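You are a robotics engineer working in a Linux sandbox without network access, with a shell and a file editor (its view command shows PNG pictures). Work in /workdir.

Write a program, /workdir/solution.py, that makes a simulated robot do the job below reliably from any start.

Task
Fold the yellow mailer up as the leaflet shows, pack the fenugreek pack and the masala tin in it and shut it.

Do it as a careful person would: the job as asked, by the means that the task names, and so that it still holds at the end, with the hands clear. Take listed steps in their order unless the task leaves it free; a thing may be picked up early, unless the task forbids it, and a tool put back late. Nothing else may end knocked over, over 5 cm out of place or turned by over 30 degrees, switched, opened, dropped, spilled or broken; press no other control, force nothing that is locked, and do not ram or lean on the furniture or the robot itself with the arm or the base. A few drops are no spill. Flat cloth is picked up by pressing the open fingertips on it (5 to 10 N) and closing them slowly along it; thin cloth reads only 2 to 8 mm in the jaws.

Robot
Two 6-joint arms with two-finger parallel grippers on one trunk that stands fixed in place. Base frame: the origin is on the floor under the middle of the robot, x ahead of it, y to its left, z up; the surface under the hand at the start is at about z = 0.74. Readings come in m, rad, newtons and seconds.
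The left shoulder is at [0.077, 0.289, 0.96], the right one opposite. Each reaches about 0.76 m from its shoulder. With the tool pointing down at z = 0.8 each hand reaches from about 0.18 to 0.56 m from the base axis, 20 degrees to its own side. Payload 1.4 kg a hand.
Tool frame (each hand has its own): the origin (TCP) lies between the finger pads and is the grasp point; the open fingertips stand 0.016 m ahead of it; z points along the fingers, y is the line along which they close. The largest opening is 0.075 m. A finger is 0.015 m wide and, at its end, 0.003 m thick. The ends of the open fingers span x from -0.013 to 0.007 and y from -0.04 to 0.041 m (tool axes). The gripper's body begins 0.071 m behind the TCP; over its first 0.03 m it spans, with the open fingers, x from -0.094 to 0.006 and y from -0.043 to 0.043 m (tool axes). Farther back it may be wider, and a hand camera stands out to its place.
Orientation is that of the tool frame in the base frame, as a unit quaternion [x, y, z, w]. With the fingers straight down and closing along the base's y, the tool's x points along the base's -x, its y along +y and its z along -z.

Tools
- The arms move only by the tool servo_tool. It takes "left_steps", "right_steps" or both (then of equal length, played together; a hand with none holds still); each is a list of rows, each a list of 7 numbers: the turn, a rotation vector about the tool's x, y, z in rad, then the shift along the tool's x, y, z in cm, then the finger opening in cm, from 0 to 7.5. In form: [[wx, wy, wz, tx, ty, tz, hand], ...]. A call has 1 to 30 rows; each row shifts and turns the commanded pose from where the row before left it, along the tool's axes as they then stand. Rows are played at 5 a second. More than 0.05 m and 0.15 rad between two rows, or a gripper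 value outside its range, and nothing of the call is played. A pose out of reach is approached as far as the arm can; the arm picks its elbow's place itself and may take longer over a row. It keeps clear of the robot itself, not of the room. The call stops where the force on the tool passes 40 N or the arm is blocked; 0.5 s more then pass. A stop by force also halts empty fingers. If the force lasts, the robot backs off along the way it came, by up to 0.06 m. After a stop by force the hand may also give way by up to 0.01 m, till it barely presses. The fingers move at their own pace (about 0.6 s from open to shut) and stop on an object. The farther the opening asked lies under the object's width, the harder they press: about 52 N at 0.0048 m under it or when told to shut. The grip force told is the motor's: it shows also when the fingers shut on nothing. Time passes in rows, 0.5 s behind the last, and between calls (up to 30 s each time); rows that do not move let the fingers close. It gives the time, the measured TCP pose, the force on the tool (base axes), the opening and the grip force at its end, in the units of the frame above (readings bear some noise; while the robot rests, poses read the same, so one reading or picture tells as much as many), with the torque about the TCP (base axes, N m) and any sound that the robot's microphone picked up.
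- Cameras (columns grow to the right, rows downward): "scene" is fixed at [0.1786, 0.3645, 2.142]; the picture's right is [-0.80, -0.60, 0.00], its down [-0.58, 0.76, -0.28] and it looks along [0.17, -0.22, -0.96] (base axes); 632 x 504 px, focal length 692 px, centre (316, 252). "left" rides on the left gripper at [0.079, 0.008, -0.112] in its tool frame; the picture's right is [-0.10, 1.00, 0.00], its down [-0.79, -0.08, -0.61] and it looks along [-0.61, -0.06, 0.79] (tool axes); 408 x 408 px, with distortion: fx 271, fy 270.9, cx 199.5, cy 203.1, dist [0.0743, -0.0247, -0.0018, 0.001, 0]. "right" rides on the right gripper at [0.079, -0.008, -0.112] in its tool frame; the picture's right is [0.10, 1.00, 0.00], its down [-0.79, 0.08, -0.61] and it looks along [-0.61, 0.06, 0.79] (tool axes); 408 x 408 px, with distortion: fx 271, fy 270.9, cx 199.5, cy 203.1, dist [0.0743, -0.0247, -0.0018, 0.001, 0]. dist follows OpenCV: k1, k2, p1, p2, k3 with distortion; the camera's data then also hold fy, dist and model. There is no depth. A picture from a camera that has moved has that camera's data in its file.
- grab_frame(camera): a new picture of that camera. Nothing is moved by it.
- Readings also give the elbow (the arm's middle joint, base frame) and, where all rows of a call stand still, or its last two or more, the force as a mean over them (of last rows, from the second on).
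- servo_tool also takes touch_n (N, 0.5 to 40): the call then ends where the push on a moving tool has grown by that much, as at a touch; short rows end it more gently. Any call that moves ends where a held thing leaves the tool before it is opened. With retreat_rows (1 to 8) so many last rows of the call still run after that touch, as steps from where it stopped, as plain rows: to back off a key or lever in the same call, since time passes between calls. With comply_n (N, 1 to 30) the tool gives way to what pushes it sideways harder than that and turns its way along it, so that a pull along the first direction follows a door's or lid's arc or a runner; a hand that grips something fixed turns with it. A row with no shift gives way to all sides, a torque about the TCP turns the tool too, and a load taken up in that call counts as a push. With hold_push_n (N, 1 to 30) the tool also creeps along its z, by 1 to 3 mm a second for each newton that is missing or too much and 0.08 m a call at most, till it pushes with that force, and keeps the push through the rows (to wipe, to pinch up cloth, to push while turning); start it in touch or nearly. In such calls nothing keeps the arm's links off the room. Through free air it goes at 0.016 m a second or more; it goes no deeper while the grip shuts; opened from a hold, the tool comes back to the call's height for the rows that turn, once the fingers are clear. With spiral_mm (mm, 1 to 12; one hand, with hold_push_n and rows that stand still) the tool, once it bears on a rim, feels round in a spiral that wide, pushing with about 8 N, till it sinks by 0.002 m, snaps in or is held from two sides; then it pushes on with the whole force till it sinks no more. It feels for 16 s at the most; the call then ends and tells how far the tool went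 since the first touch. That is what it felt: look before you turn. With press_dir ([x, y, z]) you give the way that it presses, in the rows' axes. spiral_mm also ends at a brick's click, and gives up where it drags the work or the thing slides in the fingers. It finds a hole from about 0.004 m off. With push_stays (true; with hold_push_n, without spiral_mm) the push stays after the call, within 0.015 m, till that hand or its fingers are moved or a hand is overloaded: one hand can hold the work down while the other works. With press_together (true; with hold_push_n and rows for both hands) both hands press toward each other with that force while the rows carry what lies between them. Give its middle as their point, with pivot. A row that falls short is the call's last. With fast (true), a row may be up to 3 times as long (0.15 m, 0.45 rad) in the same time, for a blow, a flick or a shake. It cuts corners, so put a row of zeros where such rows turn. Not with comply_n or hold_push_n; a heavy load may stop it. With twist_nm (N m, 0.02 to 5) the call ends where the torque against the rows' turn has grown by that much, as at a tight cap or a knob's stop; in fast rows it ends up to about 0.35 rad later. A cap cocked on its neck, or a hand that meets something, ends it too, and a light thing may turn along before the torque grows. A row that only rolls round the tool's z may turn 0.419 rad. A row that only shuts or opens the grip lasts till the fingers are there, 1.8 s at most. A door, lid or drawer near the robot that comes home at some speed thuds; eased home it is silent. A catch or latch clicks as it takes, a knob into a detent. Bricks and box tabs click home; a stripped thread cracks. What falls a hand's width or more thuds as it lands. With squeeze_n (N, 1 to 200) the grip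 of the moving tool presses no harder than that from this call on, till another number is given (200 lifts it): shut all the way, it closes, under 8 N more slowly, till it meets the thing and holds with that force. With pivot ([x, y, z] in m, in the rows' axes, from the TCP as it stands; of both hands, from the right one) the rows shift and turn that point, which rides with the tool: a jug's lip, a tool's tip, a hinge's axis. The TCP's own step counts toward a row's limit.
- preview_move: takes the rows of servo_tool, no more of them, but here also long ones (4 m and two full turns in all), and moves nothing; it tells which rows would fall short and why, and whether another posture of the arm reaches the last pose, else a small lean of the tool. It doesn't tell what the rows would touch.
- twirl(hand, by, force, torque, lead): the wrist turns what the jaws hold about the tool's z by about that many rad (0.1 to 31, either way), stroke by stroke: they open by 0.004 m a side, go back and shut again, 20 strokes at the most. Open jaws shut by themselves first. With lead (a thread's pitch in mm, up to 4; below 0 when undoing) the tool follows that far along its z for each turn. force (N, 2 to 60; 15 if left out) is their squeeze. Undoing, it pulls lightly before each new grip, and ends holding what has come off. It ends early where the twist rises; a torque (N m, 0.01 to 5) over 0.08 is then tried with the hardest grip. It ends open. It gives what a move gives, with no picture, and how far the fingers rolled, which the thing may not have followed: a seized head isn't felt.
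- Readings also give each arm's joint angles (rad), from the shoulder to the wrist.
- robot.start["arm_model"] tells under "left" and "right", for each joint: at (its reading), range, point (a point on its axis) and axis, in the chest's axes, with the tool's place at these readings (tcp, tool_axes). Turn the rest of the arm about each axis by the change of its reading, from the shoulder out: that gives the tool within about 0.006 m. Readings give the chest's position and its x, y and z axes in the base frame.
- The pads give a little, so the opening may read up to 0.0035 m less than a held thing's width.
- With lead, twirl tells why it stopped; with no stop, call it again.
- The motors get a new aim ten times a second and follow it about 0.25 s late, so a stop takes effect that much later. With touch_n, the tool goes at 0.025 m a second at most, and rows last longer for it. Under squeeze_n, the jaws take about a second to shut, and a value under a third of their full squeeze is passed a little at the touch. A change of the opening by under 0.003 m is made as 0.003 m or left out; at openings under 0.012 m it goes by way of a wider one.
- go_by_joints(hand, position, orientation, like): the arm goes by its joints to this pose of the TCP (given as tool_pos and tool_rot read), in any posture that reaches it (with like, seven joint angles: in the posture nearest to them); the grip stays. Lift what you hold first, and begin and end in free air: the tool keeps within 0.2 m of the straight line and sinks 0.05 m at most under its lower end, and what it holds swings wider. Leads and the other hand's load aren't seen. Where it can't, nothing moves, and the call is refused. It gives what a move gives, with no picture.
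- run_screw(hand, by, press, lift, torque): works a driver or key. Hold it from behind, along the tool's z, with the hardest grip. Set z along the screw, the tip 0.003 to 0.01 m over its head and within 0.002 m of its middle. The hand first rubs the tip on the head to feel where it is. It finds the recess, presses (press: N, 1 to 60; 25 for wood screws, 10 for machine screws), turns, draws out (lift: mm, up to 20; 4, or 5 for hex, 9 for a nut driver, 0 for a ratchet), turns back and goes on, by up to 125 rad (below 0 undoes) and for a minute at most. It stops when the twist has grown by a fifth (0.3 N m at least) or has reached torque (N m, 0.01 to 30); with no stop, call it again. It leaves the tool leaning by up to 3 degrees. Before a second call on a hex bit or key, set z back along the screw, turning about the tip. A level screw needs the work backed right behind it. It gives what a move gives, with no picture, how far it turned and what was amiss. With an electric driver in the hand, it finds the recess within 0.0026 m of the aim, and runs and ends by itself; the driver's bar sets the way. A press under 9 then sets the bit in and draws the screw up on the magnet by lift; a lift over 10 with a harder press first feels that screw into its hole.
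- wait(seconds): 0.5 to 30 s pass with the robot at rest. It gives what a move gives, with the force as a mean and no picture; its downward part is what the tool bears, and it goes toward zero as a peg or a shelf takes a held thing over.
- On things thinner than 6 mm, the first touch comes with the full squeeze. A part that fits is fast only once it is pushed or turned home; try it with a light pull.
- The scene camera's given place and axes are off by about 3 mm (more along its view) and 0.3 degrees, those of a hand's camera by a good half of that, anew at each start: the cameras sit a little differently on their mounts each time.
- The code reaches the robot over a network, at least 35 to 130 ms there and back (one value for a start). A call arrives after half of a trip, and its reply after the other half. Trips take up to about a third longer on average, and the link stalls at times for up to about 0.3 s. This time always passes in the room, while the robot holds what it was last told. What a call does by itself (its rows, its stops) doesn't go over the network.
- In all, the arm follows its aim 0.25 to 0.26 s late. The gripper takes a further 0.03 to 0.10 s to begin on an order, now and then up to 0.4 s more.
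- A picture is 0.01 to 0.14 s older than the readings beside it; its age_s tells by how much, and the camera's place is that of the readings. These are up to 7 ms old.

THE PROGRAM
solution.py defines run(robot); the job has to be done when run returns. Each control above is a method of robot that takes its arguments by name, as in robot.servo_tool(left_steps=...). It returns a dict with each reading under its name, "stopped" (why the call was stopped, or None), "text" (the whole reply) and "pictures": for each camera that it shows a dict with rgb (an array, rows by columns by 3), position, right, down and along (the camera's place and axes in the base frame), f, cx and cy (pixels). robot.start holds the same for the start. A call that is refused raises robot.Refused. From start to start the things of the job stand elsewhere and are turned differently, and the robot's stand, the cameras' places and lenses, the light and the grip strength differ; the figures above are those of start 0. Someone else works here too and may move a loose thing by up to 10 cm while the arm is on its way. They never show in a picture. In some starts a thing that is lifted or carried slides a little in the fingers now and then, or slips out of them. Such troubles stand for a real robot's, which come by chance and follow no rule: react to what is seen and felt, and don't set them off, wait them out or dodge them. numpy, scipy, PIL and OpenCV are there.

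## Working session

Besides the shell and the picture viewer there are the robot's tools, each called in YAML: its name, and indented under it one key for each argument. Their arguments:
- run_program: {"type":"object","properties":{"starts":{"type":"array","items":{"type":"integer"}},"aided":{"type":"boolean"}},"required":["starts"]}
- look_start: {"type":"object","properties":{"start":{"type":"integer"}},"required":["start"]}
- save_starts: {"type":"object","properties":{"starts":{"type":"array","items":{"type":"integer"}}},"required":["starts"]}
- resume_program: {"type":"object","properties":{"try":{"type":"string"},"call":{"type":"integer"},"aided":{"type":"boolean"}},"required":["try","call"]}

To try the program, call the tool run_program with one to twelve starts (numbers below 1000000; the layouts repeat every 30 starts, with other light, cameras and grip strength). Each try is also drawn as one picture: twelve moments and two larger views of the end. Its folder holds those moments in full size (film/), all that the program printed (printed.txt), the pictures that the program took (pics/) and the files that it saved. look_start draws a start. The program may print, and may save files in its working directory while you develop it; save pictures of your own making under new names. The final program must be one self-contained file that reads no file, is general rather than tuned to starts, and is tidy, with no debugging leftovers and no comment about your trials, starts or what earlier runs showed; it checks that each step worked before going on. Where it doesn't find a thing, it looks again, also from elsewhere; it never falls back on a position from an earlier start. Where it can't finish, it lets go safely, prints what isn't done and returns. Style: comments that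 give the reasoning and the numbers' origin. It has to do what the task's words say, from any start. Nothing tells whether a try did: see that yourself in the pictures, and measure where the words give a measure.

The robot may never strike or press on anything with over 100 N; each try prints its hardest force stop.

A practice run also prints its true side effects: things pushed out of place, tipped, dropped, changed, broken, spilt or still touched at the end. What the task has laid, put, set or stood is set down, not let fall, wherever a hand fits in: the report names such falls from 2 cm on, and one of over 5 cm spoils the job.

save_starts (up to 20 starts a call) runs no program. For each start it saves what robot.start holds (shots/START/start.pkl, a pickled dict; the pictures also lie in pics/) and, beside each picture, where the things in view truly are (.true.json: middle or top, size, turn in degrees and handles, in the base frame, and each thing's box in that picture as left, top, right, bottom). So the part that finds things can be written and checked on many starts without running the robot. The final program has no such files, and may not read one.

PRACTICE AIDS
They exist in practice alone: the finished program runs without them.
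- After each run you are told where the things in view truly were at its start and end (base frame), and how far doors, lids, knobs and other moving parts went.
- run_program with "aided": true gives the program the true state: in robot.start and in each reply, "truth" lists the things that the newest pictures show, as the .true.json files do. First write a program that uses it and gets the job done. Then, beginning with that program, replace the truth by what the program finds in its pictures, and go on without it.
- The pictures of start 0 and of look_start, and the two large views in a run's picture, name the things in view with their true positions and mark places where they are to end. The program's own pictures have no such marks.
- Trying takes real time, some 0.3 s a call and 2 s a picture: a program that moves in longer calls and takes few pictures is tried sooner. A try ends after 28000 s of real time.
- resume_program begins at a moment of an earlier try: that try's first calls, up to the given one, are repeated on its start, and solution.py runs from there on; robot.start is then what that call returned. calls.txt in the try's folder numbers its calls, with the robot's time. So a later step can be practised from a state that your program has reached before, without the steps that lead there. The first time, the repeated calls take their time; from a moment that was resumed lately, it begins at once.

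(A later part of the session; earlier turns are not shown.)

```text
truly, at the end (base frame, m): yellow mailer middle [0.457, 0.193, 0.741], turned -55.0 degrees; bamboo board middle [0.467, -0.077, 0.744], turned -4.0 degrees; yellow mailer left wall top middle [0.399, 0.276, 0.805], turned to 88.6 degrees (shut 90.0, open 0.0); yellow mailer right wall top middle [0.514, 0.111, 0.805], turned to 86.0 degrees (shut 90.0, open 0.0); yellow mailer left lid wing middle [0.404, 0.268, 0.779], turned to 92.2 degrees (shut 90.0, open 0.0); yellow mailer right outer wall middle [0.516, 0.109, 0.773], turned to 89.6 degrees (shut 90.0, open 0.0); yellow mailer left outer wall middle [0.397, 0.278, 0.773], turned to 89.6 degrees (shut 90.0, open 0.0); yellow mailer right lid wing middle [0.509, 0.12, 0.779], turned to 94.5 degrees (shut 90.0, open 0.0); yellow mailer right inner wall middle [0.512, 0.115, 0.774], turned to 93.4 degrees (shut 90.0, open 0.0); yellow mailer left inner wall middle [0.401, 0.272, 0.774], turned to 90.8 degrees (shut 90.0, open 0.0); yellow mailer front wall middle [0.406, 0.158, 0.773], turned to 89.2 degrees (shut 90.0, open 0.0); yellow mailer tuck flap middle [0.408, 0.16, 0.772], turned to 88.6 degrees (shut 90.0, open 0.0); yellow mailer lid middle [0.457, 0.194, 0.802], turned to 91.0 degrees (shut 90.0, open 0.0); yellow mailer back wall middle [0.506, 0.228, 0.773], turned to 91.2 degrees (shut 90.0, open 0.0); yellow t-shirt middle [0.633, -0.391, 0.772], its own corners (two of the hem, then the upper outer ends) [[0.554, -0.395, 0.741], [0.626, -0.387, 0.741], [0.682, -0.489, 0.741], [0.578, -0.314, 0.741]], the middle of its top edge [0.717, -0.414, 0.745], 21% lying open
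truly, parts that move: yellow mailer front wall turns from 90 (shut) to 0 (open) degrees: 0 at the start, 0 to 140.1 on the way, 89.2 at the end; yellow mailer left front ear turns from 90 (shut) to 0 (open) degrees: -0 at the start, -7.9 to 149.4 on the way, 89.5 at the end; yellow mailer right front ear turns from 90 (shut) to 0 (open) degrees: -0 at the start, -7.9 to 143.6 on the way, 89.5 at the end; yellow mailer left outer wall turns from 90 (shut) to 0 (open) degrees: 0 at the start, -0.8 to 90.4 on the way, 89.6 at the end; yellow mailer right outer wall turns from 90 (shut) to 0 (open) degrees: 0 at the start, 0 to 90.4 on the way, 89.6 at the end; yellow mailer left wall top turns from 90 (shut) to 0 (open) degrees: 0 at the start, 0 to 92.4 on the way, 88.6 at the end; yellow mailer back wall turns from 90 (shut) to 0 (open) degrees: -0 at the start, -0 to 141.6 on the way, 91.2 at the end; yellow mailer right wall top turns from 90 (shut) to 0 (open) degrees: 0 at the start, -0.1 to 98 on the way, 86 at the end
Step: lift the back wall
Step: lift the front wall
Step: stand the front wall up
Step: lift the lid
Step: stand the back wall up
Broken off: no way to get at it
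Step: stand the back wall up, once more
Broken off: no way to get at it
Step: stand the back wall up
Step: stand the back wall up, once more
Step: fold the left front ear in
Step: fold the left back ear in
Step: fold the right front ear in
Step: fold the right back ear in
Step: fold the right back ear in, once more
Step: raise the right wall
Step: raise the left wall
Step: lock the right wall
Broken off: no way to get at it
Step: lock the left wall
Step: lock the right wall, once more
Step: pack the fenugreek pack
Step: pack the masala tin
Step: fold the right wing
Step: fold the right wing, once more
Step: fold the right wing, once more
Step: fold the left wing
Step: bend the flap
Step: shut the lid
The mailer is folded, packed and shut.

start 165: the program ran to its end; ended at 1427 s after 727 calls; force stops 0; side effects: none; picture: runs/115_start165/film.png
truly, at the start (base frame, m): yellow mailer middle [0.386, 0.133, 0.741], turned -69.0 degrees; fenugreek pack middle [0.546, -0.238, 0.758], turned 125.0 degrees; yellow mailer inside top [0.39, 0.134, 0.743], turned -69.0 degrees; masala tin middle [0.623, -0.185, 0.758], turned 125.0 degrees; yellow mailer front wall middle [0.3, 0.099, 0.741], turned to 0.0 degrees (shut 90.0, open 0.0); yellow mailer left outer wall middle [0.337, 0.259, 0.741], turned to 0.0 degrees (shut 90.0, open 0.0); yellow mailer left front ear middle [0.255, 0.218, 0.741], turned to -0.0 degrees (shut 90.0, open 0.0); yellow mailer back wall middle [0.473, 0.167, 0.741], turned to -0.0 degrees (shut 90.0, open 0.0); yellow mailer left wall top middle [0.325, 0.291, 0.741], turned to 0.0 degrees (shut 90.0, open 0.0); yellow mailer left back ear middle [0.426, 0.285, 0.741], turned to 0.0 degrees (shut 90.0, open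 0.0); yellow mailer left inner wall middle [0.312, 0.323, 0.741], turned to 0.0 degrees (shut 90.0, open 0.0); yellow mailer right outer wall middle [0.435, 0.007, 0.741], turned to 0.0 degrees (shut 90.0, open 0.0); yellow mailer right front ear middle [0.347, -0.019, 0.741], turned to -0.0 degrees (shut 90.0, open 0.0); yellow mailer right back ear middle [0.518, 0.047, 0.741], turned to 0.0 degrees (shut 90.0, open 0.0); yellow mailer lid middle [0.558, 0.2, 0.741], turned to 0.0 degrees (shut 90.0, open 0.0); yellow mailer left lid wing middle [0.517, 0.308, 0.741], turned to 0.0 degrees (shut 90.0, open 0.0)
truly, at the end (base frame, m): yellow mailer middle [0.423, 0.07, 0.741], turned -135.0 degrees; yellow mailer front wall middle [0.379, 0.114, 0.773], turned to 89.2 degrees (shut 90.0, open 0.0); yellow mailer tuck flap middle [0.382, 0.112, 0.772], turned to 88.6 degrees (shut 90.0, open 0.0); yellow mailer left wall top middle [0.494, 0.141, 0.804], turned to 93.0 degrees (shut 90.0, open 0.0); yellow mailer left lid wing middle [0.488, 0.135, 0.779], turned to 93.1 degrees (shut 90.0, open 0.0); yellow mailer lid middle [0.423, 0.07, 0.802], turned to 91.0 degrees (shut 90.0, open 0.0); yellow mailer left inner wall middle [0.491, 0.139, 0.773], turned to 86.4 degrees (shut 90.0, open 0.0); yellow mailer left outer wall middle [0.496, 0.144, 0.773], turned to 89.6 degrees (shut 90.0, open 0.0); yellow mailer right wall top middle [0.353, 0.0, 0.805], turned to 80.7 degrees (shut 90.0, open 0.0); bamboo board middle [0.584, -0.212, 0.744], turned 125.0 degrees; yellow mailer back wall middle [0.466, 0.027, 0.773], turned to 91.2 degrees (shut 90.0, open 0.0); yellow mailer right lid wing middle [0.359, 0.006, 0.779], turned to 92.5 degrees (shut 90.0, open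 0.0); yellow mailer right inner wall middle [0.355, 0.002, 0.775], turned to 98.6 degrees (shut 90.0, open 0.0); yellow mailer right outer wall middle [0.35, -0.003, 0.773], turned to 89.6 degrees (shut 90.0, open 0.0); yellow t-shirt middle [0.633, -0.441, 0.772], its own corners (two of the hem, then the upper outer ends) [[0.554, -0.445, 0.741], [0.626, -0.437, 0.741], [0.682, -0.539, 0.741], [0.578, -0.364, 0.741]], the middle of its top edge [0.717, -0.464, 0.745], 21% lying open
truly, parts that move: yellow mailer front wall turns from 90 (shut) to 0 (open) degrees: 0 at the start, 0 to 139.9 on the way, 89.2 at the end; yellow mailer left outer wall turns from 90 (shut) to 0 (open) degrees: 0 at the start, 0 to 90.4 on the way, 89.6 at the end; yellow mailer left front ear turns from 90 (shut) to 0 (open) degrees: -0 at the start, -7.5 to 145.4 on the way, 89.5 at the end; yellow mailer back wall turns from 90 (shut) to 0 (open) degrees: -0 at the start, -0 to 146.6 on the way, 91.2 at the end; yellow mailer left wall top turns from 90 (shut) to 0 (open) degrees: 0 at the start, -0.1 to 98.3 on the way, 93 at the end; yellow mailer left back ear turns from 90 (shut) to 0 (open) degrees: 0 at the start, -24.5 to 138.4 on the way, 89.5 at the end; yellow mailer left inner wall turns from 90 (shut) to 0 (open) degrees: 0 at the start, -0.2 to 108.5 on the way, 86.4 at the end; yellow mailer right outer wall turns from 90 (shut) to 0 (open) degrees: 0 at the start, 0 to 90.5 on the way, 89.6 at the end
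Step: lift the back wall
Step: lift the front wall
Step: stand the front wall up
Step: lift the lid
Step: stand the back wall up
Step: fold the left front ear in
Step: fold the left back ear in
Step: fold the right front ear in
Step: fold the right back ear in
Step: fold the right back ear in, once more
Step: raise the right wall
Step: raise the left wall
Step: lock the right wall
Step: lock the left wall
Step: pack the fenugreek pack
Step: pack the masala tin
Step: fold the right wing
Step: fold the left wing
Step: fold the left wing, once more
Step: bend the flap
Step: shut the lid
The mailer is folded, packed and shut.

start 166: the program ran to its end; ended at 1471 s after 757 calls; force stops 0; side effects: none; picture: runs/115_start166/film.png
truly, at the start (base frame, m): yellow mailer middle [0.388, 0.272, 0.741], turned -89.0 degrees; fenugreek pack middle [0.464, -0.177, 0.758], turned 153.0 degrees; yellow mailer inside top [0.392, 0.272, 0.743], turned -89.0 degrees; masala tin middle [0.506, -0.093, 0.758], turned 153.0 degrees; yellow mailer front wall middle [0.296, 0.27, 0.741], turned to 0.0 degrees (shut 90.0, open 0.0); yellow mailer right front ear middle [0.3, 0.142, 0.741], turned to -0.0 degrees (shut 90.0, open 0.0); yellow mailer left front ear middle [0.293, 0.397, 0.741], turned to -0.0 degrees (shut 90.0, open 0.0); yellow mailer right outer wall middle [0.392, 0.137, 0.741], turned to 0.0 degrees (shut 90.0, open 0.0); yellow mailer left outer wall middle [0.385, 0.407, 0.741], turned to 0.0 degrees (shut 90.0, open 0.0); yellow mailer back wall middle [0.482, 0.274, 0.741], turned to -0.0 degrees (shut 90.0, open 0.0); yellow mailer right wall top middle [0.393, 0.102, 0.741], turned to 0.0 degrees (shut 90.0, open 0.0);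 yellow t-shirt middle [0.583, -0.39, 0.772], its own corners (two of the hem, then the upper outer ends) [[0.504, -0.395, 0.741], [0.576, -0.387, 0.741], [0.632, -0.489, 0.741], [0.528, -0.313, 0.741]], the middle of its top edge [0.667, -0.414, 0.745], 21% lying open; yellow mailer left wall top middle [0.384, 0.442, 0.741], turned to 0.0 degrees (shut 90.0, open 0.0); yellow mailer right inner wall middle [0.394, 0.068, 0.741], turned to 0.0 degrees (shut 90.0, open 0.0); yellow mailer right back ear middle [0.483, 0.147, 0.741], turned to 0.0 degrees (shut 90.0, open 0.0); yellow mailer left back ear middle [0.477, 0.402, 0.741], turned to 0.0 degrees (shut 90.0, open 0.0)
truly, at the end (base frame, m): yellow mailer middle [0.432, 0.315, 0.741], turned -134.0 degrees; yellow mailer front wall middle [0.388, 0.358, 0.773], turned to 89.2 degrees (shut 90.0, open 0.0); yellow mailer tuck flap middle [0.39, 0.356, 0.772], turned to 88.6 degrees (shut 90.0, open 0.0); yellow mailer lid middle [0.432, 0.314, 0.802], turned to 91.0 degrees (shut 90.0, open 0.0); yellow mailer right wall top middle [0.362, 0.243, 0.805], turned to 81.2 degrees (shut 90.0, open 0.0); yellow mailer left wall top middle [0.502, 0.386, 0.805], turned to 81.4 degrees (shut 90.0, open 0.0); yellow mailer right lid wing middle [0.369, 0.25, 0.779], turned to 93.0 degrees (shut 90.0, open 0.0); bamboo board middle [0.485, -0.135, 0.744], turned 153.0 degrees; yellow mailer right inner wall middle [0.365, 0.246, 0.775], turned to 98.0 degrees (shut 90.0, open 0.0); yellow mailer right outer wall middle [0.36, 0.241, 0.773], turned to 89.6 degrees (shut 90.0, open 0.0); yellow mailer left inner wall middle [0.5, 0.383, 0.775], turned to 97.9 degrees (shut 90.0, open 0.0); yellow mailer left outer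 wall middle [0.505, 0.388, 0.773], turned to 89.6 degrees (shut 90.0, open 0.0); yellow mailer back wall middle [0.476, 0.272, 0.773], turned to 91.2 degrees (shut 90.0, open 0.0); mailer leaflet middle [0.806, 0.156, 0.873], turned -85.0 degrees
truly, parts that move: yellow mailer front wall turns from 90 (shut) to 0 (open) degrees: 0 at the start, 0 to 139.4 on the way, 89.2 at the end; yellow mailer right front ear turns from 90 (shut) to 0 (open) degrees: -0 at the start, -6.7 to 138.6 on the way, 89.6 at the end; yellow mailer left front ear turns from 90 (shut) to 0 (open) degrees: -0 at the start, -6.7 to 143.3 on the way, 89.6 at the end; yellow mailer right outer wall turns from 90 (shut) to 0 (open) degrees: 0 at the start, -0.1 to 90.4 on the way, 89.6 at the end; yellow mailer left outer wall turns from 90 (shut) to 0 (open) degrees: 0 at the start, 0 to 90.4 on the way, 89.6 at the end; yellow mailer back wall turns from 90 (shut) to 0 (open) degrees: -0 at the start, -0 to 146.7 on the way, 91.2 at the end; yellow mailer right wall top turns from 90 (shut) to 0 (open) degrees: 0 at the start, 0 to 98.1 on the way, 81.2 at the end; yellow mailer left wall top turns from 90 (shut) to 0 (open) degrees: 0 at the start, -0.1 to 98.2 on the way, 81.4 at the end
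Step: lift the back wall
Step: lift the front wall
Step: stand the front wall up
Step: lift the lid
Step: stand the back wall up
Step: fold the left front ear in
Step: fold the left back ear in
Step: fold the right front ear in
Step: fold the right back ear in
Step: fold the right back ear in, once more
Step: raise the right wall
Step: raise the left wall
Step: lock the right wall
Step: lock the left wall
Step: pack the fenugreek pack
Step: pack the masala tin
Broken off: the right arm was stopped: stopped in row 21 (right hand): the held thing left the tool; the commanded pose is now the measured one
Step: pack the masala tin, once more
Step: fold the right wing
Step: fold the left wing
Step: bend the flap
Step: shut the lid
The mailer is folded, packed and shut.

start 167: the program ran to its end; ended at 1484 s after 759 calls; force stops 1, the hardest at 40 N; side effects: none; picture: runs/115_start167/film.png
truly, at the start (base frame, m): yellow mailer middle [0.486, 0.209, 0.741], turned -23.0 degrees; fenugreek pack middle [0.411, -0.149, 0.758], turned 84.0 degrees; yellow mailer inside top [0.488, 0.213, 0.743], turned -23.0 degrees; masala tin middle [0.504, -0.159, 0.758], turned 84.0 degrees; yellow mailer left wall top middle [0.33, 0.276, 0.741], turned to 0.0 degrees (shut 90.0, open 0.0); yellow mailer left outer wall middle [0.362, 0.262, 0.741], turned to -0.0 degrees (shut 90.0, open 0.0); yellow mailer left inner wall middle [0.299, 0.289, 0.741], turned to 0.0 degrees (shut 90.0, open 0.0); yellow mailer left front ear middle [0.333, 0.175, 0.741], turned to -0.0 degrees (shut 90.0, open 0.0); yellow mailer left back ear middle [0.405, 0.343, 0.741], turned to 0.0 degrees (shut 90.0, open 0.0); yellow mailer front wall middle [0.45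, 0.124, 0.741], turned to 0.0 degrees (shut 90.0, open 0.0); yellow mailer back wall middle [0.523, 0.295, 0.741], turned to -0.0 degrees (shut 90.0, open 0.0); yellow mailer left lid wing middle [0.453, 0.425, 0.741], turned to 0.0 degrees (shut 90.0, open 0.0); yellow t-shirt middle [0.683, -0.44, 0.772], its own corners (two of the hem, then the upper outer ends) [[0.604, -0.445, 0.741], [0.676, -0.437, 0.741], [0.732, -0.539, 0.741], [0.628, -0.363, 0.741]], the middle of its top edge [0.767, -0.463, 0.745], 21% lying open; yellow mailer lid middle [0.559, 0.379, 0.741], turned to 0.0 degrees (shut 90.0, open 0.0); bamboo board middle [0.457, -0.154, 0.744], turned 84.0 degrees; yellow mailer right front ear middle [0.567, 0.075, 0.741], turned to -0.0 degrees (shut 90.0, open 0.0)
truly, at the end (base frame, m): yellow mailer middle [0.423, 0.32, 0.741], turned -138.0 degrees; yellow mailer front wall middle [0.382, 0.366, 0.773], turned to 89.2 degrees (shut 90.0, open 0.0); yellow mailer tuck flap middle [0.384, 0.364, 0.772], turned to 88.6 degrees (shut 90.0, open 0.0); yellow mailer lid middle [0.423, 0.32, 0.802], turned to 91.0 degrees (shut 90.0, open 0.0); yellow mailer left wall top middle [0.498, 0.387, 0.805], turned to 81.0 degrees (shut 90.0, open 0.0); bamboo board middle [0.457, -0.154, 0.744], turned 84.0 degrees; yellow mailer left lid wing middle [0.491, 0.381, 0.779], turned to 90.9 degrees (shut 90.0, open 0.0); yellow mailer right wall top middle [0.349, 0.253, 0.805], turned to 85.7 degrees (shut 90.0, open 0.0); yellow mailer left inner wall middle [0.495, 0.385, 0.775], turned to 98.3 degrees (shut 90.0, open 0.0); yellow mailer left outer wall middle [0.5, 0.389, 0.773], turned to 89.6 degrees (shut 90.0, open 0.0); yellow mailer right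 lid wing middle [0.355, 0.259, 0.779], turned to 90.7 degrees (shut 90.0, open 0.0); yellow mailer right inner wall middle [0.351, 0.256, 0.774], turned to 93.6 degrees (shut 90.0, open 0.0); yellow mailer right outer wall middle [0.346, 0.251, 0.773], turned to 89.6 degrees (shut 90.0, open 0.0); yellow mailer back wall middle [0.464, 0.275, 0.773], turned to 91.2 degrees (shut 90.0, open 0.0)
truly, parts that move: yellow mailer left wall top turns from 90 (shut) to 0 (open) degrees: 0 at the start, 0 to 94.9 on the way, 81 at the end; yellow mailer left outer wall turns from 90 (shut) to 0 (open) degrees: -0 at the start, -0.6 to 90.4 on the way, 89.6 at the end; yellow mailer left inner wall turns from 90 (shut) to 0 (open) degrees: 0 at the start, -0.1 to 109.3 on the way, 98.3 at the end; yellow mailer left front ear turns from 90 (shut) to 0 (open) degrees: -0 at the start, -6.3 to 143.5 on the way, 89.5 at the end; yellow mailer left back ear turns from 90 (shut) to 0 (open) degrees: 0 at the start, -20.7 to 136.7 on the way, 89.5 at the end; yellow mailer front wall turns from 90 (shut) to 0 (open) degrees: 0 at the start, 0 to 138.9 on the way, 89.2 at the end; yellow mailer back wall turns from 90 (shut) to 0 (open) degrees: -0 at the start, -0 to 145.2 on the way, 91.2 at the end; yellow mailer left lid wing turns from 90 (shut) to 0 (open) degrees: 0 at the start, -6.4 to 157.1 on the way, 90.9 at the end
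Step: lift the back wall
Step: lift the front wall
Step: lift the lid
Step: stand the back wall up
Step: fold the left front ear in
Step: fold the left back ear in
Step: fold the right front ear in
Step: fold the right back ear in
Step: raise the right wall
Step: raise the left wall
Broken off: the right arm was stopped: stopped in row 8 (right hand): the force on the tool passed its limit at 40 N (the readings are from after the stop); the commanded pose is now the measured one
Step: raise the left wall, once more
Step: lock the right wall
Step: lock the left wall
Step: pack the fenugreek pack
Step: pack the masala tin
Step: fold the right wing
Step: fold the left wing
Step: bend the flap
Step: shut the lid
The mailer is folded, packed and shut.

start 168: the program ran to its end; ended at 1338 s after 695 calls; force stops 1, the hardest at 40 N; side effects: none; picture: runs/115_start168/film.png
truly, at the start (base frame, m): yellow mailer middle [0.435, 0.179, 0.741], turned -81.0 degrees; fenugreek pack middle [0.36, -0.187, 0.758], turned 117.0 degrees; yellow mailer inside top [0.439, 0.18, 0.743], turned -81.0 degrees; masala tin middle [0.444, -0.144, 0.758], turned 117.0 degrees; yellow mailer front wall middle [0.344, 0.164, 0.741], turned to 0.0 degrees (shut 90.0, open 0.0); yellow mailer left front ear middle [0.324, 0.29, 0.741], turned to -0.0 degrees (shut 90.0, open 0.0); yellow mailer right front ear middle [0.365, 0.038, 0.741], turned to -0.0 degrees (shut 90.0, open 0.0); yellow mailer left outer wall middle [0.413, 0.312, 0.741], turned to 0.0 degrees (shut 90.0, open 0.0); yellow mailer left wall top middle [0.407, 0.347, 0.741], turned to 0.0 degrees (shut 90.0, open 0.0); yellow mailer right outer wall middle [0.457, 0.046, 0.741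], turned to 0.0 degrees (shut 90.0, open 0.0); yellow mailer left inner wall middle [0.402, 0.381, 0.741], turned to 0.0 degrees (shut 90.0, open 0.0); yellow mailer back wall middle [0.527, 0.194, 0.741], turned to -0.0 degrees (shut 90.0, open 0.0); yellow mailer right wall top middle [0.463, 0.011, 0.741], turned to 0.0 degrees (shut 90.0, open 0.0); yellow mailer left back ear middle [0.505, 0.32, 0.741], turned to 0.0 degrees (shut 90.0, open 0.0); bamboo board middle [0.402, -0.166, 0.744], turned 117.0 degrees; yellow mailer right inner wall middle [0.468, -0.022, 0.741], turned to 0.0 degrees (shut 90.0, open 0.0)
truly, at the end (base frame, m): yellow mailer left wall top middle [0.474, 0.299, 0.805], turned to 88.6 degrees (shut 90.0, open 0.0); yellow mailer left front ear middle [0.45, 0.323, 0.772], turned to 89.5 degrees (shut 90.0, open 0.0); bamboo board middle [0.402, -0.166, 0.744], turned 117.0 degrees; yellow mailer front wall middle [0.359, 0.272, 0.773], turned to 89.2 degrees (shut 90.0, open 0.0); yellow mailer lid middle [0.403, 0.228, 0.802], turned to 91.0 degrees (shut 90.0, open 0.0); yellow mailer tuck flap middle [0.362, 0.27, 0.772], turned to 88.6 degrees (shut 90.0, open 0.0); yellow mailer left lid wing middle [0.468, 0.293, 0.779], turned to 92.0 degrees (shut 90.0, open 0.0); yellow mailer left inner wall middle [0.471, 0.296, 0.774], turned to 90.7 degrees (shut 90.0, open 0.0); yellow mailer left outer wall middle [0.476, 0.301, 0.773], turned to 89.6 degrees (shut 90.0, open 0.0); yellow mailer right wall top middle [0.332, 0.158, 0.805], turned to 79.6 degrees (shut 90.0, open 0.0); yellow mailer right lid wing middle [0.338, 0.164, 0.779], turned to 91.1 degrees (shut 90.0, open 0.0); yellow mailer right outer wall middle [0.33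, 0.155, 0.773], turned to 89.7 degrees (shut 90.0, open 0.0); yellow mailer right inner wall middle [0.335, 0.16, 0.775], turned to 99.6 degrees (shut 90.0, open 0.0); yellow mailer back wall middle [0.446, 0.185, 0.773], turned to 91.2 degrees (shut 90.0, open 0.0)
truly, parts that move: yellow mailer front wall turns from 90 (shut) to 0 (open) degrees: 0 at the start, 0 to 139.2 on the way, 89.2 at the end; yellow mailer left front ear turns from 90 (shut) to 0 (open) degrees: -0 at the start, -6.7 to 149 on the way, 89.5 at the end; yellow mailer right front ear turns from 90 (shut) to 0 (open) degrees: -0 at the start, -6.7 to 146.5 on the way, 89.6 at the end; yellow mailer left outer wall turns from 90 (shut) to 0 (open) degrees: 0 at the start, -0.9 to 90.4 on the way, 89.6 at the end; yellow mailer left wall top turns from 90 (shut) to 0 (open) degrees: 0 at the start, -0.1 to 98.2 on the way, 88.6 at the end; yellow mailer right outer wall turns from 90 (shut) to 0 (open) degrees: 0 at the start, 0 to 90.4 on the way, 89.7 at the end; yellow mailer left inner wall turns from 90 (shut) to 0 (open) degrees: 0 at the start, 0 to 107.8 on the way, 90.7 at the end; yellow mailer back wall turns from 90 (shut) to 0 (open) degrees: -0 at the start, -0 to 145 on the way, 91.2 at the end
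Step: lift the back wall
Step: lift the front wall
Step: stand the front wall up
Step: lift the lid
Step: stand the back wall up
Step: fold the left front ear in
Step: fold the left back ear in
Step: fold the right front ear in
Step: fold the right back ear in
Step: raise the right wall
Step: raise the left wall
Step: lock the right wall
Step: lock the left wall
Step: pack the fenugreek pack
Step: pack the masala tin
Step: fold the right wing
Step: fold the left wing
Step: bend the flap
Step: shut the lid
The mailer is folded, packed and shut.

start 169: the program ran to its end; ended at 1366 s after 695 calls; force stops 0; side effects: none; picture: runs/115_start169/film.png
truly, at the start (base frame, m): yellow mailer middle [0.354, 0.083, 0.741], turned -92.0 degrees; fenugreek pack middle [0.507, -0.314, 0.758], turned -88.0 degrees; yellow mailer inside top [0.358, 0.083, 0.743], turned -92.0 degrees; masala tin middle [0.413, -0.318, 0.758], turned -88.0 degrees; yellow mailer left inner wall middle [0.36, 0.287, 0.741], turned to 0.0 degrees (shut 90.0, open 0.0); yellow mailer left wall top middle [0.359, 0.253, 0.741], turned to 0.0 degrees (shut 90.0, open 0.0); yellow mailer left front ear middle [0.266, 0.213, 0.741], turned to -0.0 degrees (shut 90.0, open 0.0); yellow mailer left outer wall middle [0.358, 0.218, 0.741], turned to 0.0 degrees (shut 90.0, open 0.0); yellow t-shirt middle [0.583, -0.541, 0.772], its own corners (two of the hem, then the upper outer ends) [[0.504, -0.545, 0.741], [0.576, -0.537, 0.741], [0.632, -0.639, 0.741], [0.528, -0.464, 0.741]], the middle of its top edge [0.667, -0.564, 0.745], 21% lying open; yellow mailer left back ear middle [0.45, 0.208, 0.741], turned to 0.0 degrees (shut 90.0, open 0.0); bamboo board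 middle [0.46, -0.316, 0.744], turned -88.0 degrees; yellow mailer front wall middle [0.261, 0.086, 0.741], turned to 0.0 degrees (shut 90.0, open 0.0); yellow mailer left lid wing middle [0.543, 0.193, 0.741], turned to 0.0 degrees (shut 90.0, open 0.0)
truly, at the end (base frame, m): yellow mailer middle [0.436, 0.066, 0.741], turned -135.0 degrees; yellow mailer left front ear middle [0.482, 0.162, 0.772], turned to 89.5 degrees (shut 90.0, open 0.0); yellow mailer left wall top middle [0.507, 0.138, 0.805], turned to 88.6 degrees (shut 90.0, open 0.0); yellow mailer left lid wing middle [0.5, 0.131, 0.779], turned to 93.5 degrees (shut 90.0, open 0.0); yellow mailer left outer wall middle [0.509, 0.14, 0.773], turned to 89.6 degrees (shut 90.0, open 0.0); yellow mailer left inner wall middle [0.504, 0.135, 0.774], turned to 90.7 degrees (shut 90.0, open 0.0); yellow mailer front wall middle [0.392, 0.11, 0.773], turned to 89.3 degrees (shut 90.0, open 0.0); yellow mailer tuck flap middle [0.394, 0.108, 0.772], turned to 88.5 degrees (shut 90.0, open 0.0); yellow mailer right wall top middle [0.366, -0.005, 0.805], turned to 82.1 degrees (shut 90.0, open 0.0); yellow mailer lid middle [0.436, 0.066, 0.802], turned to 91.1 degrees (shut 90.0, open 0.0); yellow mailer right lid wing middle [0.371, 0.001, 0.779], turned to 89.1 degrees (shut 90.0, open 0.0); yellow mailer right outer wall middle [0.363, -0.007, 0.773], turned to 89.6 degrees (shut 90.0, open 0.0); yellow mailer right inner wall middle [0.368, -0.002, 0.774], turned to 97.2 degrees (shut 90.0, open 0.0); yellow mailer back wall middle [0.48, 0.024, 0.773], turned to 91.1 degrees (shut 90.0, open 0.0); bamboo board middle [0.46, -0.316, 0.744], turned -88.0 degrees; mailer leaflet middle [0.785, 0.021,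 0.873], turned -88.0 degrees
truly, parts that move: yellow mailer left inner wall turns from 90 (shut) to 0 (open) degrees: 0 at the start, 0 to 108.6 on the way, 90.7 at the end; yellow mailer left wall top turns from 90 (shut) to 0 (open) degrees: 0 at the start, -0.3 to 95.8 on the way, 88.6 at the end; yellow mailer left front ear turns from 90 (shut) to 0 (open) degrees: -0 at the start, -7.7 to 144.6 on the way, 89.5 at the end; yellow mailer left outer wall turns from 90 (shut) to 0 (open) degrees: 0 at the start, 0 to 90.4 on the way, 89.6 at the end; yellow mailer left back ear turns from 90 (shut) to 0 (open) degrees: 0 at the start, -23.4 to 133.7 on the way, 89.5 at the end; yellow mailer front wall turns from 90 (shut) to 0 (open) degrees: 0 at the start, 0 to 140 on the way, 89.3 at the end; yellow mailer left lid wing turns from 90 (shut) to 0 (open) degrees: 0 at the start, -6.7 to 159.8 on the way, 93.5 at the end; yellow mailer right inner wall turns from 90 (shut) to 0 (open) degrees: 0 at the start, 0 to 109.7 on the way, 97.2 at the end
Step: lift the back wall
Step: lift the front wall
Step: stand the front wall up
Step: lift the lid
Step: stand the back wall up
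Step: fold the left front ear in
Step: fold the left back ear in
Step: fold the right front ear in
Step: fold the right back ear in
Step: raise the right wall
Step: raise the left wall
Step: lock the right wall
Step: lock the left wall
Step: pack the fenugreek pack
Step: pack the masala tin
Step: fold the right wing
Step: fold the left wing
Step: bend the flap
Step: shut the lid
The mailer is folded, packed and shut.

start 170: the program ran to its end; ended at 1703 s after 822 calls; force stops 0; side effects: none; picture: runs/115_start170/film.png
truly, at the start (base frame, m): yellow mailer middle [0.377, 0.149, 0.741], turned -121.0 degrees; fenugreek pack middle [0.472, -0.278, 0.758], turned 9.0 degrees; yellow mailer inside top [0.381, 0.147, 0.743], turned -121.0 degrees; masala tin middle [0.486, -0.371, 0.758], turned 9.0 degrees; yellow mailer right outer wall middle [0.307, 0.034, 0.741], turned to 0.0 degrees (shut 90.0, open 0.0); yellow mailer right front ear middle [0.233, 0.088, 0.741], turned to -0.0 degrees (shut 90.0, open 0.0); yellow mailer front wall middle [0.298, 0.197, 0.741], turned to 0.0 degrees (shut 90.0, open 0.0); yellow mailer right wall top middle [0.289, 0.004, 0.741], turned to 0.0 degrees (shut 90.0, open 0.0); yellow mailer right inner wall middle [0.271, -0.025, 0.741], turned to 0.0 degrees (shut 90.0, open 0.0); yellow mailer right back ear middle [0.389, -0.007, 0.741], turned to 0.0 degrees (shut 90.0, open 0.0); yellow mailer back wall middle [0.457, 0.101, 0.741], turned to -0.0 degrees (shut 90.0, open 0.0); yellow mailer left front ear middle [0.365, 0.306, 0.741], turned to -0.0 degrees (shut 90.0, open 0.0); yellow mailer left outer wall middle [0.447, 0.264, 0.741], turned to 0.0 degrees (shut 90.0, open 0.0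); yellow mailer right lid wing middle [0.476, -0.046, 0.741], turned to 0.0 degrees (shut 90.0, open 0.0); yellow mailer lid middle [0.535, 0.053, 0.741], turned to -0.0 degrees (shut 90.0, open 0.0); yellow mailer left back ear middle [0.522, 0.21, 0.741], turned to 0.0 degrees (shut 90.0, open 0.0)
truly, at the end (base frame, m): yellow mailer right wall top middle [0.381, -0.011, 0.805], turned to 87.0 degrees (shut 90.0, open 0.0); yellow mailer left wall top middle [0.471, 0.168, 0.805], turned to 90.1 degrees (shut 90.0, open 0.0); yellow mailer left outer wall middle [0.473, 0.171, 0.773], turned to 89.6 degrees (shut 90.0, open 0.0); yellow mailer left lid wing middle [0.467, 0.161, 0.779], turned to 90.5 degrees (shut 90.0, open 0.0); yellow mailer left inner wall middle [0.469, 0.165, 0.773], turned to 89.3 degrees (shut 90.0, open 0.0); yellow mailer right outer wall middle [0.38, -0.014, 0.773], turned to 89.6 degrees (shut 90.0, open 0.0); yellow mailer right lid wing middle [0.386, -0.002, 0.779], turned to 95.4 degrees (shut 90.0, open 0.0); yellow mailer right inner wall middle [0.383, -0.007, 0.774], turned to 92.3 degrees (shut 90.0, open 0.0); yellow mailer front wall middle [0.371, 0.107, 0.773], turned to 89.2 degrees (shut 90.0, open 0.0); yellow mailer tuck flap middle [0.373, 0.105, 0.772], turned to 88.6 degrees (shut 90.0, open 0.0); yellow mailer lid middle [0.426, 0.079, 0.802], turned to 91.0 degrees (shut 90.0, open 0.0); yellow mailer back wall middle [0.481, 0.052, 0.773], turned to 91.2 degrees (shut 90.0, open 0.0); bamboo board middle [0.479, -0.324, 0.744], turned 9.0 degrees; blue napkin middle [0.591, 0.668, 0.765], its own corners [[0.55, 0.676, 0.741], [0.588, 0.778, 0.741], [0.542, 0.687, 0.789], [0.657, 0.544, 0.743]], 21% lying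 open
truly, parts that move: yellow mailer right outer wall turns from 90 (shut) to 0 (open) degrees: 0 at the start, 0 to 90.4 on the way, 89.6 at the end; yellow mailer right front ear turns from 90 (shut) to 0 (open) degrees: -0 at the start, -4.4 to 139.9 on the way, 89.5 at the end; yellow mailer front wall turns from 90 (shut) to 0 (open) degrees: 0 at the start, 0 to 137.8 on the way, 89.2 at the end; yellow mailer right wall top turns from 90 (shut) to 0 (open) degrees: 0 at the start, -0.3 to 98.3 on the way, 87 at the end; yellow mailer right inner wall turns from 90 (shut) to 0 (open) degrees: 0 at the start, -0.2 to 108.2 on the way, 92.3 at the end; yellow mailer right back ear turns from 90 (shut) to 0 (open) degrees: 0 at the start, -24.7 to 138 on the way, 89.5 at the end; yellow mailer back wall turns from 90 (shut) to 0 (open) degrees: -0 at the start, -0 to 146.6 on the way, 91.2 at the end; yellow mailer left front ear turns from 90 (shut) to 0 (open) degrees: -0 at the start, -4.4 to 149.9 on the way, 89.5 at the end
Step: lift the back wall
Step: lift the front wall
Step: stand the front wall up
Step: lift the lid
Step: lift the lid, once more
Step: lift the lid, once more
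Step: stand the back wall up
Step: fold the left front ear in
Step: fold the left back ear in
Step: fold the right front ear in
Step: fold the right back ear in
Step: raise the right wall
Step: raise the left wall
Step: lock the left wall
Step: lock the right wall
Step: pack the fenugreek pack
Step: pack the masala tin
Step: fold the right wing
Step: fold the left wing
Step: bend the flap
Step: shut the lid
The mailer is folded, packed and shut.

start 171: the program ran to its end; ended at 2040 s after 1154 calls; force stops 1, the hardest at 40 N; side effects: none; picture: runs/115_start171/film.png
truly, at the start (base frame, m): yellow mailer middle [0.5, 0.269, 0.741], turned -87.0 degrees; fenugreek pack middle [0.585, -0.163, 0.758], turned -146.0 degrees; yellow mailer inside top [0.504, 0.269, 0.743], turned -87.0 degrees; masala tin middle [0.532, -0.085, 0.758], turned -146.0 degrees; yellow mailer front wall middle [0.407, 0.264, 0.741], turned to 0.0 degrees (shut 90.0, open 0.0); yellow mailer right front ear middle [0.415, 0.137, 0.741], turned to -0.0 degrees (shut 90.0, open 0.0); yellow mailer left front ear middle [0.402, 0.391, 0.741], turned to -0.0 degrees (shut 90.0, open 0.0); yellow mailer right outer wall middle [0.507, 0.134, 0.741], turned to 0.0 degrees (shut 90.0, open 0.0); yellow mailer left outer wall middle [0.494, 0.403, 0.741], turned to 0.0 degrees (shut 90.0, open 0.0); yellow mailer right wall top middle [0.508, 0.099, 0.741], turned to 0.0 degrees (shut 90.0, open 0.0); yellow mailer left wall top middle [0.492, 0.438, 0.741], turned to 0.0 degrees (shut 90.0, open 0.0); yellow mailer right inner wall middle [0.51, 0.065, 0.741], turned to 0.0 degrees (shut 90.0, open 0.0); yellow mailer back wall middle [0.593, 0.273,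 0.741], turned to -0.0 degrees (shut 90.0, open 0.0); yellow mailer left inner wall middle [0.49, 0.472, 0.741], turned to 0.0 degrees (shut 90.0, open 0.0); yellow t-shirt middle [0.683, -0.39, 0.772], its own corners (two of the hem, then the upper outer ends) [[0.604, -0.395, 0.741], [0.676, -0.387, 0.741], [0.732, -0.489, 0.741], [0.628, -0.313, 0.741]], the middle of its top edge [0.767, -0.413, 0.745], 21% lying open; yellow mailer right back ear middle [0.598, 0.146, 0.741], turned to 0.0 degrees (shut 90.0, open 0.0)
truly, at the end (base frame, m): yellow mailer middle [0.417, 0.325, 0.741], turned -135.0 degrees; yellow mailer front wall middle [0.373, 0.369, 0.773], turned to 89.2 degrees (shut 90.0, open 0.0); yellow mailer tuck flap middle [0.375, 0.367, 0.772], turned to 88.6 degrees (shut 90.0, open 0.0); yellow mailer lid middle [0.417, 0.324, 0.802], turned to 91.0 degrees (shut 90.0, open 0.0); yellow mailer right wall top middle [0.345, 0.254, 0.805], turned to 76.8 degrees (shut 90.0, open 0.0); yellow mailer left wall top middle [0.488, 0.395, 0.804], turned to 94.3 degrees (shut 90.0, open 0.0); yellow mailer right lid wing middle [0.353, 0.261, 0.779], turned to 95.7 degrees (shut 90.0, open 0.0); yellow mailer right inner wall middle [0.348, 0.257, 0.775], turned to 102.4 degrees (shut 90.0, open 0.0); yellow mailer right outer wall middle [0.343, 0.252, 0.773], turned to 89.7 degrees (shut 90.0, open 0.0); bamboo board middle [0.558, -0.124, 0.744], turned -146.0 degrees; yellow mailer left inner wall middle [0.485, 0.392, 0.773], turned to 85.0 degrees (shut 90.0, open 0.0); yellow mailer left outer wall middle [0.49, 0.397, 0.773], turned to 89.6 degrees (shut 90.0, open 0.0); yellow mailer back wall middle [0.459, 0.281, 0.773], turned to 91.2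 degrees (shut 90.0, open 0.0)
truly, parts that move: yellow mailer front wall turns from 90 (shut) to 0 (open) degrees: 0 at the start, 0 to 139.7 on the way, 89.2 at the end; yellow mailer right front ear turns from 90 (shut) to 0 (open) degrees: -0 at the start, -7 to 139.7 on the way, 89.6 at the end; yellow mailer left front ear turns from 90 (shut) to 0 (open) degrees: -0 at the start, -7 to 141.3 on the way, 89.5 at the end; yellow mailer right outer wall turns from 90 (shut) to 0 (open) degrees: 0 at the start, -4.7 to 90.5 on the way, 89.7 at the end; yellow mailer left outer wall turns from 90 (shut) to 0 (open) degrees: 0 at the start, 0 to 90.4 on the way, 89.6 at the end; yellow mailer right wall top turns from 90 (shut) to 0 (open) degrees: 0 at the start, -7.8 to 79.4 on the way, 76.8 at the end; yellow mailer left wall top turns from 90 (shut) to 0 (open) degrees: 0 at the start, -0.2 to 94.6 on the way, 94.3 at the end; yellow mailer right inner wall turns from 90 (shut) to 0 (open) degrees: 0 at the start, 0 to 131.3 on the way, 102.4 at the end
Step: lift the back wall
Step: lift the front wall
Step: stand the front wall up
Step: lift the lid
Step: stand the back wall up
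Step: fold the left front ear in
Step: fold the left back ear in
Step: fold the right front ear in
Step: fold the right back ear in
Step: fold the right back ear in, once more
Step: raise the right wall
Step: raise the left wall
Step: lock the right wall
Step: lock the right wall, once more
Broken off: the right arm was stopped: stopped in row 2 (right hand): the arm was blocked; the commanded pose is now the measured one
Step: lock the left wall
Step: lock the right wall, once more
Step: lock the right wall, once more
Broken off: the right arm was stopped: out of reach
Step: lock the right wall, once more
Step: lock the right wall, once more
Trouble in locking the side walls: could not lock the right wall
Step: lock the right wall
Step: pack the fenugreek pack
Step: pack the masala tin
Step: fold the right wing
Step: fold the left wing
Step: bend the flap
Step: shut the lid
The mailer is folded, packed and shut.

start 172: the program ran to its end; ended at 1419 s after 747 calls; force stops 1, the hardest at 40 N; side effects: none; picture: runs/115_start172/film.png
truly, at the start (base frame, m): yellow mailer middle [0.392, 0.199, 0.741], turned -102.0 degrees; fenugreek pack middle [0.396, -0.222, 0.758], turned 112.0 degrees; yellow mailer inside top [0.396, 0.199, 0.743], turned -102.0 degrees; masala tin middle [0.483, -0.186, 0.758], turned 112.0 degrees; yellow mailer front wall middle [0.302, 0.219, 0.741], turned to 0.0 degrees (shut 90.0, open 0.0); yellow mailer right front ear middle [0.276, 0.095, 0.741], turned to -0.0 degrees (shut 90.0, open 0.0); yellow mailer left front ear middle [0.33, 0.343, 0.741], turned to -0.0 degrees (shut 90.0, open 0.0); yellow mailer right outer wall middle [0.363, 0.068, 0.741], turned to 0.0 degrees (shut 90.0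, open 0.0); yellow mailer left outer wall middle [0.421, 0.331, 0.741], turned to 0.0 degrees (shut 90.0, open 0.0); yellow mailer back wall middle [0.483, 0.179, 0.741], turned to -0.0 degrees (shut 90.0, open 0.0); yellow mailer right wall top middle [0.356, 0.033, 0.741], turned to 0.0 degrees (shut 90.0, open 0.0); yellow mailer left wall top middle [0.429, 0.365, 0.741], turned to 0.0 degrees (shut 90.0, open 0.0); yellow mailer right back ear middle [0.455, 0.055, 0.741], turned to 0.0 degrees (shut 90.0, open 0.0); yellow mailer left back ear middle [0.509, 0.304, 0.741], turned to 0.0 degrees (shut 90.0, open 0.0); yellow mailer right inner wall middle [0.349, 0.0, 0.741], turned to 0.0 degrees (shut 90.0, open 0.0); yellow t-shirt middle [0.583, -0.491, 0.772], its own corners (two of the hem, then the upper outer ends) [[0.504, -0.495, 0.741], [0.576, -0.487, 0.741], [0.632, -0.589, 0.741], [0.528, -0.414, 0.741]], the middle of its top edge [0.667, -0.514, 0.745], 21% lying open
truly, at the end (base frame, m): yellow mailer right wall top middle [0.387, 0.004, 0.805], turned to 84.2 degrees (shut 90.0, open 0.0); bamboo board middle [0.439, -0.204, 0.744], turned 112.0 degrees; yellow mailer right lid wing middle [0.393, 0.01, 0.779], turned to 89.1 degrees (shut 90.0, open 0.0); yellow mailer right outer wall middle [0.385, 0.002, 0.773], turned to 89.6 degrees (shut 90.0, open 0.0); yellow mailer right inner wall middle [0.39, 0.007, 0.774], turned to 95.1 degrees (shut 90.0, open 0.0); yellow mailer right front ear middle [0.363, 0.029, 0.772], turned to 89.5 degrees (shut 90.0, open 0.0); yellow mailer back wall middle [0.501, 0.031, 0.773], turned to 91.1 degrees (shut 90.0, open 0.0); yellow mailer lid middle [0.459, 0.074, 0.802], turned to 91.1 degrees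 (shut 90.0, open 0.0); yellow mailer tuck flap middle [0.418, 0.116, 0.772], turned to 88.5 degrees (shut 90.0, open 0.0); yellow mailer front wall middle [0.416, 0.119, 0.773], turned to 89.3 degrees (shut 90.0, open 0.0); yellow mailer left wall top middle [0.531, 0.144, 0.805], turned to 89.0 degrees (shut 90.0, open 0.0); yellow mailer left lid wing middle [0.525, 0.138, 0.779], turned to 91.2 degrees (shut 90.0, open 0.0); yellow mailer left inner wall middle [0.528, 0.141, 0.774], turned to 90.4 degrees (shut 90.0, open 0.0); yellow mailer left outer wall middle [0.533, 0.146, 0.773], turned to 89.6 degrees (shut 90.0, open 0.0); yellow t-shirt middle [0.583, -0.491, 0.772], its own corners (two of the hem, then the upper outer ends) [[0.504, -0.495, 0.741], [0.576, -0.487, 0.741], [0.632, -0.589, 0.741], [0.528, -0.414, 0.741]], the middle of its top edge [0.667, -0.514, 0.745], 21% lying open
truly, parts that move: yellow mailer front wall turns from 90 (shut) to 0 (open) degrees: 0 at the start, 0 to 139.8 on the way, 89.3 at the end; yellow mailer right front ear turns from 90 (shut) to 0 (open) degrees: -0 at the start, -7.3 to 139.5 on the way, 89.5 at the end; yellow mailer left front ear turns from 90 (shut) to 0 (open) degrees: -0 at the start, -7.3 to 139.8 on the way, 89.5 at the end; yellow mailer right outer wall turns from 90 (shut) to 0 (open) degrees: 0 at the start, 0 to 90.4 on the way, 89.6 at the end; yellow mailer left outer wall turns from 90 (shut) to 0 (open) degrees: 0 at the start, 0 to 90.4 on the way, 89.6 at the end; yellow mailer back wall turns from 90 (shut) to 0 (open) degrees: -0 at the start, -0 to 145 on the way, 91.1 at the end; yellow mailer right wall top turns from 90 (shut) to 0 (open) degrees: 0 at the start, 0 to 98.3 on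 the way, 84.2 at the end; yellow mailer left wall top turns from 90 (shut) to 0 (open) degrees: 0 at the start, 0 to 98.2 on the way, 89 at the end
Step: lift the back wall
Step: lift the front wall
Step: stand the front wall up
Step: lift the lid
Step: stand the back wall up
Step: fold the left front ear in
Step: fold the left back ear in
Step: fold the right front ear in
Step: fold the right back ear in
Step: fold the right back ear in, once more
Step: raise the right wall
Step: raise the left wall
Step: lock the right wall
Step: lock the left wall
Step: pack the fenugreek pack
Step: pack the masala tin
Step: fold the right wing
Step: fold the left wing
Step: bend the flap
Step: shut the lid
The mailer is folded, packed and shut.

start 173: the program ran to its end; ended at 1400 s after 725 calls; force stops 2, the hardest at 40 N; side effects: none; picture: runs/115_start173/film.png
truly, at the start (base frame, m): yellow mailer middle [0.41, 0.195, 0.741], turned -106.0 degrees; fenugreek pack middle [0.345, -0.25, 0.758], turned 116.0 degrees; yellow mailer inside top [0.414, 0.194, 0.743], turned -106.0 degrees; masala tin middle [0.43, -0.209, 0.758], turned 116.0 degrees; bamboo board middle [0.387, -0.229, 0.744], turned 116.0 degrees; yellow mailer right inner wall middle [0.355, -0.002, 0.741], turned to 0.0 degrees (shut 90.0, open 0.0); yellow mailer front wall middle [0.321, 0.22, 0.741], turned to 0.0 degrees (shut 90.0, open 0.0); yellow mailer right front ear middle [0.287, 0.097, 0.741], turned to -0.0 degrees (shut 90.0, open 0.0); yellow mailer right wall top middle [0.364, 0.031, 0.741], turned to 0.0 degrees (shut 90.0, open 0.0); yellow mailer right outer wall middle [0.373, 0.065, 0.741], turned to 0.0 degrees (shut 90.0, open 0.0); yellow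 mailer right back ear middle [0.464, 0.047, 0.741], turned to 0.0 degrees (shut 90.0, open 0.0); yellow mailer left front ear middle [0.357, 0.342, 0.741], turned to -0.0 degrees (shut 90.0, open 0.0); yellow mailer back wall middle [0.5, 0.169, 0.741], turned to -0.0 degrees (shut 90.0, open 0.0); yellow mailer left outer wall middle [0.447, 0.325, 0.741], turned to 0.0 degrees (shut 90.0, open 0.0); yellow mailer right lid wing middle [0.557, 0.033, 0.741], turned to 0.0 degrees (shut 90.0, open 0.0); yellow mailer left wall top middle [0.456, 0.358, 0.741], turned to 0.0 degrees (shut 90.0, open 0.0)
truly, at the end (base frame, m): yellow mailer middle [0.44, 0.073, 0.741], turned -135.0 degrees; yellow mailer right wall top middle [0.369, 0.002, 0.805], turned to 87.9 degrees (shut 90.0, open 0.0); yellow mailer front wall middle [0.396, 0.116, 0.773], turned to 89.2 degrees (shut 90.0, open 0.0); yellow mailer tuck flap middle [0.398, 0.114, 0.772], turned to 88.5 degrees (shut 90.0, open 0.0); yellow mailer right lid wing middle [0.376, 0.009, 0.779], turned to 94.7 degrees (shut 90.0, open 0.0); yellow mailer right outer wall middle [0.367, -0.001, 0.773], turned to 89.6 degrees (shut 90.0, open 0.0); yellow mailer left wall top middle [0.51, 0.144, 0.804], turned to 94.7 degrees (shut 90.0, open 0.0); yellow mailer right inner wall middle [0.372, 0.004, 0.774], turned to 91.4 degrees (shut 90.0, open 0.0); yellow mailer lid middle [0.44, 0.073, 0.802], turned to 91.1 degrees (shut 90.0, open 0.0); bamboo board middle [0.387, -0.229, 0.744], turned 116.0 degrees; yellow mailer left lid wing middle [0.504, 0.138, 0.779], turned to 90.7 degrees (shut 90.0, open 0.0); yellow mailer left inner wall middle [0.507, 0.141, 0.773], turned to 84.6 degrees (shut 90.0, open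 0.0); yellow mailer left outer wall middle [0.512, 0.146, 0.773], turned to 89.6 degrees (shut 90.0, open 0.0); yellow mailer back wall middle [0.483, 0.03, 0.773], turned to 91.1 degrees (shut 90.0, open 0.0)
truly, parts that move: yellow mailer right inner wall turns from 90 (shut) to 0 (open) degrees: 0 at the start, 0 to 108.8 on the way, 91.4 at the end; yellow mailer front wall turns from 90 (shut) to 0 (open) degrees: 0 at the start, 0 to 139.5 on the way, 89.2 at the end; yellow mailer right front ear turns from 90 (shut) to 0 (open) degrees: -0 at the start, -6.7 to 139.2 on the way, 89.5 at the end; yellow mailer right wall top turns from 90 (shut) to 0 (open) degrees: 0 at the start, 0 to 98.2 on the way, 87.9 at the end; yellow mailer right outer wall turns from 90 (shut) to 0 (open) degrees: 0 at the start, -0.2 to 90.4 on the way, 89.6 at the end; yellow mailer right back ear turns from 90 (shut) to 0 (open) degrees: 0 at the start, -18 to 138.6 on the way, 89.5 at the end; yellow mailer left front ear turns from 90 (shut) to 0 (open) degrees: -0 at the start, -6.7 to 148.4 on the way, 89.5 at the end; yellow mailer back wall turns from 90 (shut) to 0 (open) degrees: -0 at the start, -0 to 144.1 on the way, 91.1 at the end
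Step: lift the back wall
Step: lift the front wall
Step: lift the lid
Step: lift the lid, once more
Step: stand the back wall up
Step: fold the left front ear in
Step: fold the left back ear in
Step: fold the right front ear in
Step: fold the right back ear in
Step: raise the right wall
Broken off: the right arm was stopped: stopped in row 2 (right hand): the force on the tool passed its limit at 40 N (the readings are from after the stop); the commanded pose is now the measured one
Step: raise the left wall
Step: raise the right wall, once more
Broken off: the right arm was stopped: stopped in row 5 (right hand): the force on the tool passed its limit at 40 N (the readings are from after the stop); the commanded pose is now the measured one
Step: raise the right wall, once more
Step: lock the left wall
Step: lock the right wall
Step: pack the fenugreek pack
Step: pack the masala tin
Step: fold the right wing
Step: fold the left wing
Step: bend the flap
Step: shut the lid
The mailer is folded, packed and shut.
```

```bash
cd /workdir; python3 /tmp/chk.py 115
```

```text
(no output)
```

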